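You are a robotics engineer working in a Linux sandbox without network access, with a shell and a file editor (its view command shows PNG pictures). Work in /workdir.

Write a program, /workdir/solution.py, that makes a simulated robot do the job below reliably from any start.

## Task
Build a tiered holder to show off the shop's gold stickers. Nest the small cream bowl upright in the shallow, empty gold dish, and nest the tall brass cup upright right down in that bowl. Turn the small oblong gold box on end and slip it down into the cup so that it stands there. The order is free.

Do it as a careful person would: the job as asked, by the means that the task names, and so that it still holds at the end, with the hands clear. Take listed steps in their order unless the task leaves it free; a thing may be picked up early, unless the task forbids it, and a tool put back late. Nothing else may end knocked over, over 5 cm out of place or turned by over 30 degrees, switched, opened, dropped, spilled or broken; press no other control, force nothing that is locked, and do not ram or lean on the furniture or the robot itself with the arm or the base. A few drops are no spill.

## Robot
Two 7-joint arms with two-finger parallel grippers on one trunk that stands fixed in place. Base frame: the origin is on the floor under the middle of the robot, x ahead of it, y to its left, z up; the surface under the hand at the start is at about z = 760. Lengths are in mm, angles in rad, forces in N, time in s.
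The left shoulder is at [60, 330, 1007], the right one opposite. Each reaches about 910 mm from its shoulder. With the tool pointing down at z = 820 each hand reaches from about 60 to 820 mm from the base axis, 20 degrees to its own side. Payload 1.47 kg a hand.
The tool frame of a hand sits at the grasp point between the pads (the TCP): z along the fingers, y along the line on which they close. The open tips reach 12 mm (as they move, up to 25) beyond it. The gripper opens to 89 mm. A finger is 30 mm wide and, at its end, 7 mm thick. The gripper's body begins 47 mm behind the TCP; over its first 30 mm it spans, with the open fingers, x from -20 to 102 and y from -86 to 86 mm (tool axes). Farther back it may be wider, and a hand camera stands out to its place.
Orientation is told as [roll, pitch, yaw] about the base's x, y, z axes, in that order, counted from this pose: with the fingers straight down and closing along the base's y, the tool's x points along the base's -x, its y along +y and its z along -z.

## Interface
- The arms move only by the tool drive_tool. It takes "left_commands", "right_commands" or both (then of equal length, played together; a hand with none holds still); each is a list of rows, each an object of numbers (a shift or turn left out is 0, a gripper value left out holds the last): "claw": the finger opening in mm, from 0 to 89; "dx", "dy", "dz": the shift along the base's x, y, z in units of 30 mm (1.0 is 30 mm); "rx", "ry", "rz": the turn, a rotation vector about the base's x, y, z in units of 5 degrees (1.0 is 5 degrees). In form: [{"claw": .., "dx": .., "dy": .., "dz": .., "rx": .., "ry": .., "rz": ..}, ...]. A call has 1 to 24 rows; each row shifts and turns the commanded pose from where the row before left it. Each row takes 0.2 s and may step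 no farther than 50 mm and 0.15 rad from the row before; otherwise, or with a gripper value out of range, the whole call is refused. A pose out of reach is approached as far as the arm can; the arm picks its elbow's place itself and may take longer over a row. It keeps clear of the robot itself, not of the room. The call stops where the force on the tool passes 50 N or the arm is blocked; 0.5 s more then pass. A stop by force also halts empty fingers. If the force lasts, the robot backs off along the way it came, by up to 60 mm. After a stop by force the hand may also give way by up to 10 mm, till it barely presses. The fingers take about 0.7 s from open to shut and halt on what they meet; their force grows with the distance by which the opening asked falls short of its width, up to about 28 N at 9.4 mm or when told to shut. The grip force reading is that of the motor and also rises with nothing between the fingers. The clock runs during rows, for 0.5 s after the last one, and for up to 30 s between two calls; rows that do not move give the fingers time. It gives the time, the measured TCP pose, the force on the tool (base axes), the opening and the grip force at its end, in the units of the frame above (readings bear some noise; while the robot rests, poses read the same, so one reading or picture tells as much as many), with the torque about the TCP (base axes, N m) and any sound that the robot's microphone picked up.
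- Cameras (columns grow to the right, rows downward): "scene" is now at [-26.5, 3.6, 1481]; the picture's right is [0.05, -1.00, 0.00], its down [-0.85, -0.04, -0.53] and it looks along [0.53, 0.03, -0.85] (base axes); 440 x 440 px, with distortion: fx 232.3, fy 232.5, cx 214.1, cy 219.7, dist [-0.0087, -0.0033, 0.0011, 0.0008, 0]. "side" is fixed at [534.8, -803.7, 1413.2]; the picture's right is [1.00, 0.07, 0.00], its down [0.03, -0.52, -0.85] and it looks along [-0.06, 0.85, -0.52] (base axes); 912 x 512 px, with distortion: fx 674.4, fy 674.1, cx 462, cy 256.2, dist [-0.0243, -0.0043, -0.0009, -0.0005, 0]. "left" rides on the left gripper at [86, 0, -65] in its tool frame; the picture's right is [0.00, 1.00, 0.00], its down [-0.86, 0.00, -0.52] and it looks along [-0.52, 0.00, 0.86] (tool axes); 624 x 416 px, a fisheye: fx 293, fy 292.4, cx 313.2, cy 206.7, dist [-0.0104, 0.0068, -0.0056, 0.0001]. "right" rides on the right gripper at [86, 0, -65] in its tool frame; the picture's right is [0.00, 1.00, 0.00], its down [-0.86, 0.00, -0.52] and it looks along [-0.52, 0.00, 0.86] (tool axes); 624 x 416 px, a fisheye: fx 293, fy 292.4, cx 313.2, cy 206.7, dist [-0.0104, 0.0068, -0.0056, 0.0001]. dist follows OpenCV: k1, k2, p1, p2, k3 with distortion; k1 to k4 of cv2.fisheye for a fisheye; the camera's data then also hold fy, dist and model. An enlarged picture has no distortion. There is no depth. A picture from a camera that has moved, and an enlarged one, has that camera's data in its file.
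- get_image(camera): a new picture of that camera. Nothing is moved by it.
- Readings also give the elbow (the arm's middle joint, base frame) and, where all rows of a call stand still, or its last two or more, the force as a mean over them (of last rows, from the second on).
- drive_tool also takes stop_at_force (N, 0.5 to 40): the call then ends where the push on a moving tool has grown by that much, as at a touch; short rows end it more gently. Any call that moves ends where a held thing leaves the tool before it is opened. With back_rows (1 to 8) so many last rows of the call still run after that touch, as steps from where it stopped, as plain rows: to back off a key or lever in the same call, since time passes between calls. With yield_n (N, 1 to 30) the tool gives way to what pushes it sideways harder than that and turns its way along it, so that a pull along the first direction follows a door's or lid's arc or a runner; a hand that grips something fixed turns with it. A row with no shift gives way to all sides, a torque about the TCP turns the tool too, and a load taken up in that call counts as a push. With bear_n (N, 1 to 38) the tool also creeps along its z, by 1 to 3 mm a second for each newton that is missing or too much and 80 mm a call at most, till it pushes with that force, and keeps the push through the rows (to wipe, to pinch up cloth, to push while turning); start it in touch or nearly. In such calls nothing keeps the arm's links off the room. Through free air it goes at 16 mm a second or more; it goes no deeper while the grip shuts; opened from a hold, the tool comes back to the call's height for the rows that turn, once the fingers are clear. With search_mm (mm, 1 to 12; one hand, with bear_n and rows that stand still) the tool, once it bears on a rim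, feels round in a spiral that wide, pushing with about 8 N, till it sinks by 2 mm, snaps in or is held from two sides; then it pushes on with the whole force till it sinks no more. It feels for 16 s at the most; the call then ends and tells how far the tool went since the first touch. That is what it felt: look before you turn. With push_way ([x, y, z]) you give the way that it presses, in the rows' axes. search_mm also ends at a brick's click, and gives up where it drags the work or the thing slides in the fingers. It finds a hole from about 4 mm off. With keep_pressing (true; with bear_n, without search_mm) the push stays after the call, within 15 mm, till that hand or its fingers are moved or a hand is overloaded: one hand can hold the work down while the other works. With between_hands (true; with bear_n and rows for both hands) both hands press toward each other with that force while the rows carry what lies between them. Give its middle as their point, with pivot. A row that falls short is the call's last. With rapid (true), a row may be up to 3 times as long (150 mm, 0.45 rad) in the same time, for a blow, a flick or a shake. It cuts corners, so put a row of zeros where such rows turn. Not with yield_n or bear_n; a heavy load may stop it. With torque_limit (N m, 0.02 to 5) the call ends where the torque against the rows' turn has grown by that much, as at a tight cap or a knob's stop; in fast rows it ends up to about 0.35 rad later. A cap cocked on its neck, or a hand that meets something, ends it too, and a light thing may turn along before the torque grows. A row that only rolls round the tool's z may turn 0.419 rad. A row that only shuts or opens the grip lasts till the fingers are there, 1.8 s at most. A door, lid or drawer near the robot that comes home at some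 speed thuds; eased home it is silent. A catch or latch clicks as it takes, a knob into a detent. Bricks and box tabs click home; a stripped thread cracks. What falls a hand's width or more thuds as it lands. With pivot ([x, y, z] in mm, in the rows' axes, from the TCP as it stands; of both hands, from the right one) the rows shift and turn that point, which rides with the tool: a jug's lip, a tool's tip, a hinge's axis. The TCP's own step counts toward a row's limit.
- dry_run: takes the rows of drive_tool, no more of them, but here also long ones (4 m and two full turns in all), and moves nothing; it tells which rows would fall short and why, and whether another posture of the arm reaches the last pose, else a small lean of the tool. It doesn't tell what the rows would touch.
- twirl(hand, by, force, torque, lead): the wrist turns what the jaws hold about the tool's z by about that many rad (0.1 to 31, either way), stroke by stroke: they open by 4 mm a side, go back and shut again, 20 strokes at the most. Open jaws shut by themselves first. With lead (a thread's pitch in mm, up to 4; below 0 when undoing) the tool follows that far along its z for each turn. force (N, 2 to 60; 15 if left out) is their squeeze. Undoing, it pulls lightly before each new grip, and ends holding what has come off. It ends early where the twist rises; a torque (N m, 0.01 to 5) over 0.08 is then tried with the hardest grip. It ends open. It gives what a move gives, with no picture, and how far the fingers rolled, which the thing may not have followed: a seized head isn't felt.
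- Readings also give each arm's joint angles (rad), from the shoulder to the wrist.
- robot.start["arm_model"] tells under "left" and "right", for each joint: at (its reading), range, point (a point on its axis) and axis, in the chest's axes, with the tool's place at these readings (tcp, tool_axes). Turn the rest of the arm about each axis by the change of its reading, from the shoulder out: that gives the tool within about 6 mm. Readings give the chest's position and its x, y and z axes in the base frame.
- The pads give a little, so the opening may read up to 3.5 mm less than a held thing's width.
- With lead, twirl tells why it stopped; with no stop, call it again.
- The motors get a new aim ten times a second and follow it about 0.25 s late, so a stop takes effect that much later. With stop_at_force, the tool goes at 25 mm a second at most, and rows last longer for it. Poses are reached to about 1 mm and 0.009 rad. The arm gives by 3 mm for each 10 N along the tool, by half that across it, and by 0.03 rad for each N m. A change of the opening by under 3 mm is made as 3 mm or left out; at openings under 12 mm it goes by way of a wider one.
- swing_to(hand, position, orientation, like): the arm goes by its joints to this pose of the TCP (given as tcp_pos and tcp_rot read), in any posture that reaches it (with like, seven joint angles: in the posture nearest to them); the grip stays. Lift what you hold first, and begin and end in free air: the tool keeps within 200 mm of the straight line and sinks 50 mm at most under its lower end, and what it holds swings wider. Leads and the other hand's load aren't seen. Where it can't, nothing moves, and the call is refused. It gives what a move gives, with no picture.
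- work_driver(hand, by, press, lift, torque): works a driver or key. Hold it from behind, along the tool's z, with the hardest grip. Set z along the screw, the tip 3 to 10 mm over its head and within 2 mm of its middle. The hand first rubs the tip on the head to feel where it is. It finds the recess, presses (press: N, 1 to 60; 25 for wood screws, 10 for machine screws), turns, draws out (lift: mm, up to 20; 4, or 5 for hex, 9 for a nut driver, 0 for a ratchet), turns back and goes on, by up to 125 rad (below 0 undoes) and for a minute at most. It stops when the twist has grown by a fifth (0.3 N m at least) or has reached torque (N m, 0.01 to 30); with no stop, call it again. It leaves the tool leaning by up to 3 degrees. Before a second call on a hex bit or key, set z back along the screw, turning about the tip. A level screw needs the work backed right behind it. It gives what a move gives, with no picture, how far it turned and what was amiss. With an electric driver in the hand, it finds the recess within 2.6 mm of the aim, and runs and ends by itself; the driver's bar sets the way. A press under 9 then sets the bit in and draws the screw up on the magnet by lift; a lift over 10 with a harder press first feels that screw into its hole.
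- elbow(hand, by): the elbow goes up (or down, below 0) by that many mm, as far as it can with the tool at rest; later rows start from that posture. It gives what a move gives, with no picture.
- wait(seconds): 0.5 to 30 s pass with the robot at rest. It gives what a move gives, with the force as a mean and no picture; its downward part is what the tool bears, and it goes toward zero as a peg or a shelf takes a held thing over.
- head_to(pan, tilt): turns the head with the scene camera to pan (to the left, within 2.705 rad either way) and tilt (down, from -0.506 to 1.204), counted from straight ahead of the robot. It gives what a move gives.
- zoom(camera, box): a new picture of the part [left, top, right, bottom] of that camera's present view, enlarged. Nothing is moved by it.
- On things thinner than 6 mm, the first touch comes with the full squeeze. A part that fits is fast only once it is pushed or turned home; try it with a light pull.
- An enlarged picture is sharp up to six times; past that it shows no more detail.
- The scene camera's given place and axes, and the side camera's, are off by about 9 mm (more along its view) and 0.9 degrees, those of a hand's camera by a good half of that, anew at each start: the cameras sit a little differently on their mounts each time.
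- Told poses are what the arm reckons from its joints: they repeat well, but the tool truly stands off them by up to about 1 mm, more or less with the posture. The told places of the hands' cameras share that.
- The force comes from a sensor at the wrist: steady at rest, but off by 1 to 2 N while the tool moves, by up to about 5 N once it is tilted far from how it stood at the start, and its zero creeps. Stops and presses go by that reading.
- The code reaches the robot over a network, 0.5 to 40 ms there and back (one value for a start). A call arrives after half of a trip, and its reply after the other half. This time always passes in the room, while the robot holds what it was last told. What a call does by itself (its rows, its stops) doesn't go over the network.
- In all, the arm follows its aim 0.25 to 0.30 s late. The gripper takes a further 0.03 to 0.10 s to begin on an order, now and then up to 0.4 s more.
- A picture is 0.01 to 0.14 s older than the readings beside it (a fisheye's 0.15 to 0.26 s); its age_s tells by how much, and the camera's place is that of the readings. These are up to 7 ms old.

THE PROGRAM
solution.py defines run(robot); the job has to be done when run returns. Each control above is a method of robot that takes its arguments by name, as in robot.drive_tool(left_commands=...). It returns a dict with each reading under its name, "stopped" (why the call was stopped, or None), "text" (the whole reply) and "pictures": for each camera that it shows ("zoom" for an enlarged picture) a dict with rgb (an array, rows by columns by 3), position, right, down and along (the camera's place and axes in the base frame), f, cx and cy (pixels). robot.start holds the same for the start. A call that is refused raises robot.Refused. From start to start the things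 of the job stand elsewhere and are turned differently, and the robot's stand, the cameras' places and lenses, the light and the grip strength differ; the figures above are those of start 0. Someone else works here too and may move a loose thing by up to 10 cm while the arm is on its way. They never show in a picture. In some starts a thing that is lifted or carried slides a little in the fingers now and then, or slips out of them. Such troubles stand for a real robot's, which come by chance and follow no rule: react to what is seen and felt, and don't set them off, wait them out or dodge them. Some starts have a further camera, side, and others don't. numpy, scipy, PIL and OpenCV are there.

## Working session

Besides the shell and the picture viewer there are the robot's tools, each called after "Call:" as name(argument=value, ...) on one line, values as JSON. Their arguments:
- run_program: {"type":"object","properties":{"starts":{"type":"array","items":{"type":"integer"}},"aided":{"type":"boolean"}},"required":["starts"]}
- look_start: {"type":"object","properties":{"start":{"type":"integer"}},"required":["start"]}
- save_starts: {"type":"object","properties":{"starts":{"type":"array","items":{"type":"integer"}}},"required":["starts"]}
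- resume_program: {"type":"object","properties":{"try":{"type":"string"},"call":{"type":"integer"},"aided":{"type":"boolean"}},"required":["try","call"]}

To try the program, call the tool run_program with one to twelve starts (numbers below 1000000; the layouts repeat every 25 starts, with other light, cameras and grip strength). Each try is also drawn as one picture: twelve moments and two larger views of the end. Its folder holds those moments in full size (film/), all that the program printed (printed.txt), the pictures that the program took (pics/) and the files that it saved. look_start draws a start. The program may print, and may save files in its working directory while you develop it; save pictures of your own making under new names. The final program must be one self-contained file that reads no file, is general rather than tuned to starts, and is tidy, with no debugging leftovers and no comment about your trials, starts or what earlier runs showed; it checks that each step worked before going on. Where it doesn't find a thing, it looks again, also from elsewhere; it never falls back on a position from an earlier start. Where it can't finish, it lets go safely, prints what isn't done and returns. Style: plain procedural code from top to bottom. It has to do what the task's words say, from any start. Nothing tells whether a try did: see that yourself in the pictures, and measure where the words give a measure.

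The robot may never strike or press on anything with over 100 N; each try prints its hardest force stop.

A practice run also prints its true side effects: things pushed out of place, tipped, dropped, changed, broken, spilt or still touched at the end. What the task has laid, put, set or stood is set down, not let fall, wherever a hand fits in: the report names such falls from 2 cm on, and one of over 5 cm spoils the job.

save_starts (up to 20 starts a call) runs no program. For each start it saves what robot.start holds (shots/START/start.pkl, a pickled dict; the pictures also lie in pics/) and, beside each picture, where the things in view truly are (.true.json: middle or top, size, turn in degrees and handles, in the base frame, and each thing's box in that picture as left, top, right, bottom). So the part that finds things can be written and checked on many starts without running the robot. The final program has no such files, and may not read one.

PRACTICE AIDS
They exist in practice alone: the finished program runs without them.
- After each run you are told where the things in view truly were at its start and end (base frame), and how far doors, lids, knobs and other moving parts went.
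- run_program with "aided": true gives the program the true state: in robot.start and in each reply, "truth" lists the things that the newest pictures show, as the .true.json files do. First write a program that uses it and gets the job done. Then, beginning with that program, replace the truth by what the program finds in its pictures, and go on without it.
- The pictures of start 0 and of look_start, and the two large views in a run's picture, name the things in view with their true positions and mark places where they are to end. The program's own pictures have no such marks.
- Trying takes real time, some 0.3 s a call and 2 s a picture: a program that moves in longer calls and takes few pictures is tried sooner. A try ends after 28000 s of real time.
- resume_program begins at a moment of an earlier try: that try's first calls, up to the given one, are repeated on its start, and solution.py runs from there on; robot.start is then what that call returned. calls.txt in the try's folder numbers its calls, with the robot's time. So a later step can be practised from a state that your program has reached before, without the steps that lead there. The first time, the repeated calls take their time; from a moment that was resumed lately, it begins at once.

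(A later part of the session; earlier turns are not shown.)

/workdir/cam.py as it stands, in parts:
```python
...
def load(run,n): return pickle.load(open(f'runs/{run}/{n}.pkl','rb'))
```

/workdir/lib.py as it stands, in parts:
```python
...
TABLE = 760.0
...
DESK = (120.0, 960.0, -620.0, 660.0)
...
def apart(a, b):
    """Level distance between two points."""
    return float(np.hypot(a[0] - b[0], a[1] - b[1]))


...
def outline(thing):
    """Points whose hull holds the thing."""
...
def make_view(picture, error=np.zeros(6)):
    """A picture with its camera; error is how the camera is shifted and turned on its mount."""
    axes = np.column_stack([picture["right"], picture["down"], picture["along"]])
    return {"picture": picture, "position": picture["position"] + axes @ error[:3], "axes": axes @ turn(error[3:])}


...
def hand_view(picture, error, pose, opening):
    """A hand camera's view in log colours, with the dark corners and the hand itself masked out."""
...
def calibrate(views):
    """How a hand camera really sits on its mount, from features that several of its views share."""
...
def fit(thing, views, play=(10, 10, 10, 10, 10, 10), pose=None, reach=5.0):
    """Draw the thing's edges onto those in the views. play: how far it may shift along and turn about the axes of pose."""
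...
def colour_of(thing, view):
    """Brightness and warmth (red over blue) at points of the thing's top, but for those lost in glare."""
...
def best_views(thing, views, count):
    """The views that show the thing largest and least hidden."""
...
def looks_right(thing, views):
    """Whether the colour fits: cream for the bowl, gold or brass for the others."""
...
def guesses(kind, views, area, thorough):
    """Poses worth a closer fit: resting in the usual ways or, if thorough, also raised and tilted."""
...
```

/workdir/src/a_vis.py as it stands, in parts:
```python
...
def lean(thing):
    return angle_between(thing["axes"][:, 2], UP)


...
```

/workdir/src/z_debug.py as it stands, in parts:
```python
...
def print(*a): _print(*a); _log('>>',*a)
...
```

```bash
cd /workdir && cp -r src src_017 && awk 'length>120{print FILENAME":"FNR": "length}' src/[a-d]*.py; python -m pyflakes lib.py 2>&1 | head; python -m pycodestyle --max-line-length=120 lib.py 2>&1 | tail -5
```

```text
src/a_vis.py:206: 121
src/a_vis.py:245: 123
src/a_vis.py:246: 126
src/a_vis.py:308: 121
src/a_vis.py:346: 126
src/a_vis.py:356: 123
src/a_vis.py:398: 121
src/b_find.py:99: 126
src/b_find.py:113: 122
src/c_arm.py:23: 122
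src/c_arm.py:27: 125
src/c_arm.py:44: 121
src/c_arm.py:51: 123
src/c_arm.py:64: 122
src/c_arm.py:85: 123
src/c_arm.py:216: 129
src/d_job.py:32: 122
src/d_job.py:37: 126
src/d_job.py:56: 138
src/d_job.py:63: 121
src/d_job.py:192: 125
python3.13: No module named pyflakes
python3.13: No module named pycodestyle
```

```bash
cd /workdir && cat runs/01[1267]_start*/log.txt | grep "recognise" | grep " box " | python -c "
import sys,re
import numpy as np
v=[(float(re.search(r'sup (\S+)',l).group(1)),float(re.search(r'shown (\S+)',l).group(1)),l) for l in sys.stdin]
print(len(v)); 
for s,h,l in sorted(v,key=lambda a:a[1])[:8]: print(l[:170].rstrip())
print()
for s,h,l in sorted(v,key=lambda a:a[0])[:8]: print(l[:170].rstrip())
"
for k in dish bowl cup; do cat runs/01[1267]_start*/log.txt | grep "recognise" | grep " $k " | python -c "
import sys,re
v=[(float(re.search(r'sup (\S+)',l).group(1)),float(re.search(r'shown (\S+)',l).group(1)),l) for l in sys.stdin]
print(len(v)); 
for s,h,l in sorted(v,key=lambda a:a[1])[:2]: print(l[:170].rstrip())
for s,h,l in sorted(v,key=lambda a:a[0])[:3]: print(l[:170].rstrip())
"; done; grep -h "None dt" runs/01[1267]_start*/log.txt | wc -l
```

```text
242
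 296.5 recognise [36, 37, 38] box [445.4 627.9 832.6] lean 7.9 sup 0.93 shown 0.25 | err [ 86.4 304.9  22.6] true tilt 90 z [760.0, 860.0] dt 69.3
 377.0 recognise [46, 47, 48] box [452.1 609.8 854.3] lean 8.7 sup 0.80 shown 0.25 | err [ 93.1 286.8  44.3] true tilt 90 z [760.0, 860.0] dt 68.5
 242.3 recognise [32, 33] box [187.4 468.8 786.4] lean 85.8 sup 0.74 shown 0.66 | err [-171.6  145.8  -23.6] true tilt 90 z [760.0, 860.0] dt 1.26
  51.6 recognise [1, 2, 3] box [815.2  33.3 775.5] lean 89.2 sup 0.97 shown 0.94 | err [-1.8  0.3  0.5] true tilt 0 z [760.0, 791.0] dt 8.68
  54.4 recognise [1, 2, 3] box [816.1  32.4 776.1] lean 89.8 sup 0.99 shown 0.95 | err [-0.9 -0.6  1.1] true tilt 0 z [760.0, 791.0] dt 8.78
  52.3 recognise [1, 2, 3] box [815.   32.8 775.5] lean 89.9 sup 1.00 shown 0.95 | err [-2.  -0.2  0.5] true tilt 0 z [760.0, 791.0] dt 9.07
  54.8 recognise [1, 2, 3] box [814.3  31.5 777.5] lean 89.8 sup 0.98 shown 0.96 | err [-2.7 -1.5  2.5] true tilt 0 z [760.0, 791.0] dt 9.26
  52.7 recognise [1, 2, 3] box [815.6  32.1 777.5] lean 89.8 sup 0.98 shown 0.97 | err [-1.4 -0.9  2.5] true tilt 0 z [760.0, 791.0] dt 8.5

 242.3 recognise [32, 33] box [187.4 468.8 786.4] lean 85.8 sup 0.74 shown 0.66 | err [-171.6  145.8  -23.6] true tilt 90 z [760.0, 860.0] dt 1.26
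  54.8 recognise [1, 2, 3] box [814.8 -17.7 777. ] lean 89.5 sup 0.78 shown 1.00 | err [-2.2 -0.7  2. ] true tilt 0 z [760.0, 791.0] dt 8.57
  53.6 recognise [1, 2, 3] box [816.4 -18.9 777.1] lean 89.0 sup 0.78 shown 1.00 | err [-0.6 -1.9  2.1] true tilt 0 z [760.0, 791.0] dt 8.97
  52.3 recognise [1, 2, 3] box [815.1 -18.3 777. ] lean 89.5 sup 0.79 shown 1.00 | err [-1.9 -1.3  2. ] true tilt 0 z [760.0, 791.0] dt 8.3
  52.4 recognise [1, 2, 3] box [815.4 -18.  776.9] lean 89.1 sup 0.79 shown 1.00 | err [-1.6 -1.   1.9] true tilt 0 z [760.0, 791.0] dt 9.11
  52.5 recognise [1, 2, 3] box [814.5 -18.  775.9] lean 89.5 sup 0.80 shown 1.00 | err [-2.5 -1.   0.9] true tilt 0 z [760.0, 791.0] dt 9.42
 377.0 recognise [46, 47, 48] box [452.1 609.8 854.3] lean 8.7 sup 0.80 shown 0.25 | err [ 93.1 286.8  44.3] true tilt 90 z [760.0, 860.0] dt 68.5
 235.7 recognise [34, 35] box [302.3 227.7 810.9] lean 0.9 sup 0.84 shown 1.00 | err [ 1.3 -0.3  0.9] true tilt 90 z [760.0, 860.0] dt 1.96
96
  55.4 recognise [1, 2, 3] dish [243.1 105.8 777.3] lean 2.4 sup 0.98 shown 0.95 | err [ 1.  -0.9  0.3] true tilt 0 z [760.0, 778.0] dt 1.61
  51.8 recognise [1, 2, 3] dish [241.  106.8 775.9] lean 2.8 sup 0.99 shown 0.95 | err [-1.3  0.1 -1.1] true tilt 0 z [760.0, 778.0] dt 1.44
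  83.8 recognise [15, 16] dish [326.3   6.3 778. ] lean 1.2 sup 0.83 shown 1.00 | err [2.2 0.4 1. ] true tilt 0 z [760.0, 778.0] dt 0.3
  55.4 recognise [1, 2, 3] dish [325.8   6.1 776.8] lean 1.2 sup 0.88 shown 1.00 | err [ 1.6  0.1 -0.2] true tilt 0 z [760.0, 778.0] dt 1.33
  52.7 recognise [1, 2, 3] dish [372.  169.6 776.4] lean 1.4 sup 0.91 shown 1.00 | err [-0.1  0.7 -0.5] true tilt 0 z [760.0, 778.0] dt 1.25
158
 115.4 recognise [20, 21] bowl [ 293.4 -182.9  809.3] lean 1.0 sup 1.00 shown 0.85 | err [1.  0.  1.6] true tilt 0 z [760.0, 809.0] dt 0.41
 115.0 recognise [20, 21] bowl [ 267.4 -270.6  808.8] lean 1.2 sup 1.00 shown 0.85 | err [ 0.5 -0.1  1.1] true tilt 0 z [760.0, 809.0] dt 0.47
  52.2 recognise [1, 2, 3] bowl [ 332.6 -196.7  809.6] lean 1.4 sup 0.85 shown 0.99 | err [0.1 0.  1.9] true tilt 0 z [760.0, 809.0] dt 1.76
  53.9 recognise [1, 2, 3] bowl [245.6 -73.1 808.2] lean 1.8 sup 0.90 shown 0.96 | err [-1.2 -0.1  0.5] true tilt 0 z [760.0, 809.0] dt 1.64
  52.4 recognise [1, 2, 3] bowl [ 233.2 -161.1  808.9] lean 1.3 sup 0.91 shown 1.00 | err [-0.4 -0.2  1.2] true tilt 0 z [760.0, 809.0] dt 1.56
154
  50.9 recognise [1, 2, 3] cup [397.8 196.9 859.7] lean 0.9 sup 0.97 shown 0.89 | err [ 0.6  0.8 -0.3] true tilt 0 z [760.0, 860.0] dt 2.99
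  52.4 recognise [1, 2, 3] cup [224.1  97.4 858.5] lean 0.4 sup 0.98 shown 0.89 | err [-1.1 -0.3 -1.5] true tilt 0 z [760.0, 860.0] dt 3.05
 139.9 recognise [23, 24] cup [324.1 245.3 859.8] lean 0.9 sup 0.87 shown 1.00 | err [ 1.   2.1 -0.2] true tilt 0 z [760.0, 860.0] dt 0.56
  50.3 recognise [1, 2, 3] cup [380.7 261.3 860.5] lean 0.9 sup 0.89 shown 1.00 | err [1.2 1.  0.5] true tilt 0 z [760.0, 860.0] dt 2.6
 168.9 recognise [28, 29] cup [399.8 220.7 859.1] lean 1.0 sup 0.89 shown 1.00 | err [-1.1  0.6 -0.9] true tilt 0 z [760.0, 860.0] dt 0.64
7
```

```bash
cd /workdir && cat dv.py; nproc; cat > t26.py <<'EOF'
import sys,glob,pickle,numpy as np
from multiprocessing import Pool
from lib import *
from dv import V,true
cv2.setNumThreads(1)
def one(d):
    run=d.split('/')[1]
    import re
    L=open(d+'/log.txt').read()
    cal=re.findall(r'calib \[(.*?)\] \[(.*?)\]',L)
    views=[]
    for n in range(1,15):
        r=pickle.load(open(f'{d}/v{n:03d}.pkl','rb'))
        pic=dict(r['pic'],rgb=cv2.imdecode(r['pic']['rgb'],1))
        last=pickle.load(open(f'{d}/v{n:03d}.pkl','rb'))
        views.append((r['hand'],hand_view(pic,np.zeros(6),r['pose'],r['w']),r['T']))
    out=[]
    for h in ('right','left'):
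        s=[v for hh,v,_ in views if hh==h]; e=calibrate(s)
        out+=[dict(v,**make_view(v['picture'],e)) for v in s]
    T=np.array(views[-1][2]['gold sticker box']['centre'])
    G=guesses('box',out,DESK,False)
    res=[]
    for g in G:
        row=[]
        for c in (2,3,4):
            near=best_views(g,out,c); t=fit(g,near)
            row.append((round(t['support'],2),round(t['shown'],2),bool(looks_right(t,near)),round(apart(t['centre'],T))))
        res.append(row)
    return run,T[1],res
if __name__=='__main__':
    ds=sorted(glob.glob('runs/01[1267]_start*'))
    with Pool(6) as p:
        R=p.map(one,ds)
    for run,y,res in R:
        tr=[max([r[i][0] for r in res if r[i][3]<8 and r[i][2]],default=0) for i in range(3)]
        fa=[max([r[i][0] for r in res if r[i][3]>=8 and r[i][2]],default=0) for i in range(3)]
        print(run,y,'true',tr,'false',fa)
EOF
timeout 560 python t26.py
```

```text
from lib import *; from mont import mont; import pickle,time,glob,re
np.set_printoptions(precision=1,suppress=True,linewidth=190)
NAME={'dish':'coin dish','bowl':'small bowl','cup':'brass cup','box':'gold sticker box'}
MID={'dish':8,'bowl':23.7,'cup':50,'box':0}
def V(run,n):
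    d=pickle.load(open(f'runs/{run}/v{n:03d}.pkl','rb')); d['pic']['rgb']=cv2.imdecode(d['pic']['rgb'],1)
    e=d['error']
    if not e.any():
        for k in range(15,200):
            try: o=pickle.load(open(f'runs/{run}/v{k:03d}.pkl','rb'))
            except FileNotFoundError: break
            if o['hand']==d['hand'] and o['error'].any(): e=o['error']; break
    v=hand_view(d['pic'],e,d['pose'],d['w']); v.update(T=d['T'],pose=d['pose'],n=n,w=d['w'],hand=d['hand']); return v
def true(v,k):
    t=v['T'][NAME[k]]; return make_thing(k,np.array(t['centre'])+UP*MID[k])
def err(v,t): return t['centre']-t['axes'][:,2]*MID[t['kind']]-v['T'][NAME[t['kind']]]['centre']
def draw(v,things,gamma=0.7,zoom=1,every=2):
    im=(255*(v['picture']['rgb'][:,:,::-1]/255)**gamma).astype('uint8').copy()
    im[v['mask']==0]//=2; im[v['mask']==0,0]+=70
    im=cv2.resize(im,None,fx=zoom,fy=zoom,interpolation=cv2.INTER_CUBIC)
    for t,c in zip(things,[(0,255,0),(0,0,255),(255,255,0),(255,0,255)]):
        p,_,_=model_edges(t,v)
        for q in project(v,t['centre']+p@t['axes'].T)[::every]: cv2.circle(im,tuple(np.round(((q+.5)*zoom-.5)*4).astype(int)),5,c,-1,shift=2)
    return im
def crop(v,t,things,half=130,zoom=2,**k):
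    c=project(v,(t['centre']-t['axes'][:,2]*MID[t['kind']]*.6)[None])[0]*zoom
    return cv2.getRectSubPix(draw(v,things,zoom=zoom,**k),(2*half*zoom,2*half*zoom),tuple(map(float,c)))
2
011_start112 33.0 true [np.float64(0.99), np.float64(0.93), np.float64(0.91)] false [np.float64(0.71), np.float64(0.73), np.float64(0.65)]
011_start200 -17.0 true [np.float64(0.99), np.float64(0.9), np.float64(0.81)] false [np.float64(0.87), np.float64(0.8), np.float64(0.76)]
011_start201 -17.0 true [np.float64(1.0), np.float64(0.87), np.float64(0.89)] false [np.float64(0.39), np.float64(0.41), np.float64(0.37)]
011_start202 33.0 true [np.float64(0.99), np.float64(0.99), np.float64(0.93)] false [np.float64(0.65), np.float64(0.65), np.float64(0.72)]
011_start203 33.0 true [np.float64(0.99), np.float64(0.98), np.float64(0.94)] false [np.float64(0.85), np.float64(0.79), np.float64(0.73)]
011_start204 83.0 true [np.float64(0.99), np.float64(0.97), np.float64(0.98)] false [np.float64(0.83), np.float64(0.74), np.float64(0.74)]
011_start205 83.0 true [np.float64(1.0), np.float64(0.96), np.float64(0.99)] false [0, 0, 0]
011_start206 33.0 true [np.float64(0.99), np.float64(1.0), np.float64(0.91)] false [np.float64(0.52), np.float64(0.53), np.float64(0.52)]
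011_start207 33.0 true [np.float64(1.0), np.float64(1.0), np.float64(1.0)] false [np.float64(0.61), np.float64(0.56), np.float64(0.55)]
011_start208 33.0 true [np.float64(1.0), np.float64(1.0), np.float64(0.93)] false [np.float64(0.8), np.float64(0.74), np.float64(0.68)]
011_start209 -17.0 true [np.float64(0.99), np.float64(0.87), np.float64(0.9)] false [np.float64(0.9), np.float64(0.83), np.float64(0.82)]
011_start210 33.0 true [np.float64(1.0), np.float64(1.0), np.float64(0.9)] false [np.float64(0.58), np.float64(0.56), np.float64(0.55)]
012_start213 83.0 true [np.float64(1.0), np.float64(1.0), np.float64(1.0)] false [0, 0, 0]
012_start214 83.0 true [np.float64(1.0), np.float64(0.99), np.float64(1.0)] false [np.float64(0.83), np.float64(0.79), np.float64(0.78)]
012_start215 33.0 true [np.float64(1.0), np.float64(0.99), np.float64(0.94)] false [np.float64(0.52), np.float64(0.52), np.float64(0.56)]
012_start216 83.0 true [np.float64(0.99), np.float64(1.0), np.float64(1.0)] false [np.float64(0.83), np.float64(0.76), np.float64(0.76)]
012_start217 83.0 true [np.float64(1.0), np.float64(1.0), np.float64(1.0)] false [np.float64(0.89), np.float64(0.87), np.float64(0.76)]
012_start218 83.0 true [np.float64(0.99), np.float64(0.96), np.float64(0.96)] false [np.float64(0.89), np.float64(0.83), np.float64(0.74)]
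012_start219 33.0 true [np.float64(0.99), np.float64(0.96), np.float64(0.91)] false [0, 0, 0]
012_start220 -17.0 true [np.float64(1.0), np.float64(0.89), np.float64(0.79)] false [np.float64(0.72), np.float64(0.66), np.float64(0.7)]
012_start221 83.0 true [np.float64(0.99), np.float64(0.98), np.float64(0.99)] false [np.float64(0.81), np.float64(0.82), np.float64(0.73)]
012_start222 83.0 true [np.float64(1.0), np.float64(1.0), np.float64(1.0)] false [np.float64(0.88), np.float64(0.87), np.float64(0.75)]
012_start223 83.0 true [np.float64(0.99), np.float64(0.95), np.float64(0.96)] false [np.float64(0.74), np.float64(0.72), np.float64(0.64)]
012_start224 83.0 true [np.float64(0.99), np.float64(0.98), np.float64(0.97)] false [np.float64(0.78), np.float64(0.83), np.float64(0.73)]
016_start220 -17.0 true [np.float64(1.0), np.float64(0.89), np.float64(0.78)] false [np.float64(0.61), np.float64(0.62), np.float64(0.57)]
016_start222 83.0 true [np.float64(1.0), np.float64(1.0), np.float64(1.0)] false [np.float64(0.89), np.float64(0.88), np.float64(0.78)]
016_start223 83.0 true [np.float64(0.98), np.float64(0.96), np.float64(0.97)] false [np.float64(0.72), np.float64(0.76), np.float64(0.68)]
016_start225 -17.0 true [np.float64(1.0), np.float64(0.88), np.float64(0.87)] false [np.float64(0.51), np.float64(0.51), np.float64(0.42)]
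016_start226 -17.0 true [np.float64(1.0), np.float64(0.88), np.float64(0.79)] false [np.float64(0.78), np.float64(0.75), np.float64(0.73)]
016_start227 33.0 true [np.float64(0.98), np.float64(0.98), np.float64(0.93)] false [0, 0, 0]
016_start228 33.0 true [np.float64(0.99), np.float64(0.98), np.float64(0.97)] false [0, 0, 0]
016_start229 83.0 true [np.float64(0.98), np.float64(0.97), np.float64(0.97)] false [np.float64(0.83), np.float64(0.81), np.float64(0.72)]
016_start230 83.0 true [np.float64(0.99), np.float64(1.0), np.float64(1.0)] false [np.float64(0.58), np.float64(0.55), np.float64(0.62)]
016_start231 33.0 true [np.float64(1.0), np.float64(0.99), np.float64(0.93)] false [np.float64(0.86), np.float64(0.88), np.float64(0.68)]
016_start232 33.0 true [np.float64(0.99), np.float64(0.99), np.float64(0.9)] false [np.float64(0.66), np.float64(0.59), np.float64(0.61)]
016_start233 33.0 true [np.float64(1.0), np.float64(0.99), np.float64(1.0)] false [np.float64(0.84), np.float64(0.84), np.float64(0.76)]
017_start234 -17.0 true [np.float64(1.0), np.float64(0.99), np.float64(0.78)] false [np.float64(0.74), np.float64(0.72), np.float64(0.78)]
017_start235 33.0 true [np.float64(0.98), np.float64(0.98), np.float64(0.98)] false [np.float64(0.43), np.float64(0.65), np.float64(0.65)]
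017_start236 33.0 true [np.float64(0.99), np.float64(1.0), np.float64(1.0)] false [np.float64(0.9), np.float64(0.88), np.float64(0.78)]
017_start237 33.0 true [np.float64(0.99), np.float64(0.97), np.float64(0.91)] false [0, 0, 0]
017_start238 83.0 true [np.float64(0.99), np.float64(0.98), np.float64(0.99)] false [np.float64(0.95), np.float64(0.82), np.float64(0.77)]
017_start239 83.0 true [np.float64(0.99), np.float64(1.0), np.float64(1.0)] false [np.float64(0.86), np.float64(0.66), np.float64(0.71)]
017_start240 33.0 true [np.float64(0.99), np.float64(0.98), np.float64(0.98)] false [np.float64(0.78), np.float64(0.69), np.float64(0.74)]
017_start241 83.0 true [np.float64(0.99), np.float64(0.97), np.float64(0.97)] false [np.float64(0.75), np.float64(0.61), np.float64(0.62)]
017_start242 83.0 true [np.float64(0.99), np.float64(0.98), np.float64(1.0)] false [np.float64(0.62), np.float64(0.63), np.float64(0.66)]
017_start243 83.0 true [np.float64(0.99), np.float64(0.98), np.float64(0.99)] false [np.float64(0.9), np.float64(0.83), np.float64(0.76)]
017_start244 33.0 true [np.float64(0.99), np.float64(0.97), np.float64(0.91)] false [np.float64(0.3), np.float64(0.36), np.float64(0.5)]
017_start245 -17.0 true [np.float64(1.0), np.float64(0.9), np.float64(0.9)] false [np.float64(0.4), np.float64(0.5), np.float64(0.57)]
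```

```bash
cd /workdir && cat > t27.py <<'EOF'
import sys,glob,pickle,numpy as np
from multiprocessing import Pool
from lib import *
cv2.setNumThreads(1)
def survey_views(d):
    views=[]
    for n in range(1,15):
        r=pickle.load(open(f'{d}/v{n:03d}.pkl','rb'))
        pic=dict(r['pic'],rgb=cv2.imdecode(r['pic']['rgb'],1))
        views.append((r['hand'],hand_view(pic,np.zeros(6),r['pose'],r['w']),r['T']))
    e={}
    for k in range(15,60):
        try: o=pickle.load(open(f'{d}/v{k:03d}.pkl','rb'))
        except FileNotFoundError: break
        e[o['hand']]=o['error']
        if len(e)==2: break
    out=[]
    for h in ('right','left'):
        s=[v for hh,v,_ in views if hh==h]
        err=e[h] if h in e else calibrate(s)
        out+=[dict(v,**make_view(v['picture'],err)) for v in s]
    return out,views[-1][2]
def one(d):
    out,T=survey_views(d)
    T=np.array(T['gold sticker box']['centre'])
    res=[]
    for g in guesses('box',out,DESK,False):
        near=best_views(g,out,2); t=fit(g,near)
        c=np.vstack([colour_of(t,v) for v in near])
        if len(c)<20: continue
        n=np.argmax(np.abs(t['axes'][2]))
        res.append(dict(true=apart(t['centre'],T)<8,sup=t['support'],shown=t['shown'],sharp=t['sharpness'],c=t['centre']-[0,T[1],0],
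            tilt=np.degrees(np.arccos(abs(t['axes'][2,n]))),low=outline(t)[:,2].min()-TABLE,col=np.median(c,0),q=np.percentile(c[:,1],[15,85]),ok=looks_right(t,near)))
    return d,res
if __name__=='__main__':
    ds=sorted(glob.glob('runs/01[1267]_start*'))
    with Pool(2) as p: R=p.map(one,ds)
    pickle.dump(R,open('r27.pkl','wb'))
    np.set_printoptions(precision=2,suppress=True)
    A=[r for d,res in R for r in res if r['true'] and r['sup']>0.9]
    for k in ('sup','shown','sharp','tilt','low'): print(k,np.percentile([r[k] for r in A],[0,5,50,95,100]))
    print('col',np.percentile([r['col'] for r in A],[0,50,100],axis=0).T,'q',np.percentile([r['q'] for r in A],[0,50,100],axis=0).T)
    F=sorted([r for d,res in R for r in res if not r['true'] and r['ok']],key=lambda r:-r['sup'])[:14]
    for r in F: print(r['c'].round(),'sup %.2f shown %.2f sharp %.2f tilt %.0f low %.0f'%(r['sup'],r['shown'],r['sharp'],r['tilt'],r['low']),r['col'],r['q'])
EOF
timeout 570 python t27.py
```

```text
sup [0.98 0.98 0.99 1.   1.  ]
shown [1. 1. 1. 1. 1.]
sharp [0.57 0.59 0.72 0.85 0.91]
tilt [ 0.32  0.42  1.72  6.61 14.47]
low [-7.54 -2.95  2.4   6.02  6.79]
col [[4.79 5.07 5.4 ]
 [0.79 0.89 1.07]] q [[0.72 0.85 1.03]
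 [0.82 0.95 1.13]]
[880. -84. 774.] sup 0.95 shown 1.00 sharp 0.14 tilt 21 low -7 [4.85 0.8 ] [0.73 0.86]
[881. -83. 773.] sup 0.90 shown 1.00 sharp 0.17 tilt 21 low -11 [4.95 0.82] [0.78 0.85]
[880. -82. 771.] sup 0.90 shown 1.00 sharp 0.25 tilt 21 low -14 [4.94 0.81] [0.76 0.84]
[880. -84. 773.] sup 0.90 shown 1.00 sharp 0.22 tilt 22 low -10 [4.87 0.81] [0.77 0.85]
[879. -84. 773.] sup 0.89 shown 1.00 sharp 0.15 tilt 21 low -9 [4.55 0.93] [0.87 0.97]
[879. -83. 773.] sup 0.89 shown 1.00 sharp 0.18 tilt 19 low -8 [4.77 0.86] [0.82 0.9 ]
[878. -84. 775.] sup 0.89 shown 1.00 sharp 0.25 tilt 24 low -7 [4.92 0.93] [0.9  0.97]
[878. -84. 775.] sup 0.88 shown 1.00 sharp 0.22 tilt 24 low -7 [4.91 0.94] [0.9  0.97]
[878. -82. 771.] sup 0.87 shown 1.00 sharp 0.17 tilt 19 low -13 [4.71 0.9 ] [0.83 0.96]
[883. -83. 767.] sup 0.86 shown 1.00 sharp 0.12 tilt 23 low -18 [4.73 0.88] [0.8  0.94]
[883. -83. 771.] sup 0.86 shown 1.00 sharp 0.13 tilt 22 low -12 [4.65 0.85] [0.81 0.88]
[878. -83. 772.] sup 0.85 shown 1.00 sharp 0.27 tilt 20 low -12 [4.77 0.88] [0.83 0.91]
[881. -83. 770.] sup 0.84 shown 1.00 sharp 0.13 tilt 21 low -14 [4.66 0.73] [0.69 0.77]
[878. -84. 776.] sup 0.83 shown 1.00 sharp 0.33 tilt 24 low -7 [4.82 0.79] [0.74 0.83]
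```

```bash
cd /workdir && cat > t28.py <<'EOF'
from t27 import *
N={'dish':'coin dish','bowl':'small bowl','cup':'brass cup','box':'gold sticker box'}
def one(d):
    out,T=survey_views(d)
    res=[]
    for kind in N:
        P=np.array(T[N[kind]]['centre'])
        for g in guesses(kind,out,DESK,False):
            near=best_views(g,out,4); t=fit(g,near)
            res.append(dict(kind=kind,true=apart(t['centre'],P)<8,sup=t['support'],shown=t['shown'],sharp=t['sharpness'],c=t['centre']-[0,T[N['box']]['centre'][1],0],
               low=outline(t)[:,2].min()-TABLE,ok=looks_right(t,near),lean=lean(t)))
    return d,res
if __name__=='__main__':
    ds=sorted(glob.glob('runs/01[1267]_start*'))
    with Pool(2) as p: R=p.map(one,ds)
    pickle.dump(R,open('r28.pkl','wb'))
    np.set_printoptions(precision=2,suppress=True)
    for kind in N:
        A=[max([r for r in res if r['true'] and r['kind']==kind],key=lambda r:r['sup']) for d,res in R]
        print(kind,*[(k,np.percentile([r[k] for r in A],[0,5,50])) for k in ('sup','shown','sharp')],all(r['ok'] for r in A))
        F=[r for d,res in R for r in res if not r['true'] and r['ok'] and r['kind']==kind and r['sup']>0.55]
        for r in sorted(F,key=lambda r:-r['sup'])[:3]+sorted(F,key=lambda r:-r['sharp'])[:2]: print('   ',r['c'].round(),'sup %.2f shown %.2f sharp %.2f low %.0f'%(r['sup'],r['shown'],r['sharp'],r['low']))
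EOF
timeout 570 python t28.py; for k in box cup bowl dish; do cat runs/01[1267]_start*/log.txt | grep examined | grep -oP " $k \[[^\]]*\] s\K[0-9.]+" | sort -n | uniq | head -8 | tr '\n' ' '; echo $k; done
```

```text
dish ('sup', array([0.88, 0.92, 0.98])) ('shown', array([0.95, 0.96, 1.  ])) ('sharp', array([0.23, 0.26, 0.35])) True
bowl ('sup', array([0.85, 0.91, 0.99])) ('shown', array([0.94, 0.95, 1.  ])) ('sharp', array([0.49, 0.53, 0.64])) True
    [807. 471. 776.] sup 0.94 shown 0.54 sharp 0.48 low -43
    [799. 463. 786.] sup 0.91 shown 0.54 sharp 0.40 low -34
    [ 796. -547.  841.] sup 0.90 shown 0.28 sharp 0.31 low 25
    [ 659. -610.  767.] sup 0.88 shown 0.81 sharp 0.91 low -52
    [807. 471. 776.] sup 0.94 shown 0.54 sharp 0.48 low -43
cup ('sup', array([0.89, 0.91, 0.96])) ('shown', array([0.89, 0.9 , 0.97])) ('sharp', array([0.31, 0.33, 0.56])) True
box ('sup', array([0.78, 0.79, 0.97])) ('shown', array([0.94, 0.96, 1.  ])) ('sharp', array([0.5 , 0.53, 0.65])) True
    [882. -83. 773.] sup 0.82 shown 0.99 sharp 0.12 low -14
    [882. -84. 773.] sup 0.78 shown 0.99 sharp 0.15 low -13
    [888. -85. 773.] sup 0.78 shown 1.00 sharp 0.11 low -11
    [702. 537. 783.] sup 0.74 shown 0.68 sharp 0.29 low 6
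    [745. 522. 789.] sup 0.61 shown 0.61 sharp 0.25 low 11
0.31 0.34 0.38 0.39 0.40 0.41 0.42 0.43 box
0.31 0.32 0.33 0.36 0.40 0.41 0.42 0.43 cup
0.46 0.49 0.50 0.52 0.53 0.54 0.55 0.56 bowl
0.12 0.13 0.15 0.18 0.19 0.20 0.21 0.23 dish
```

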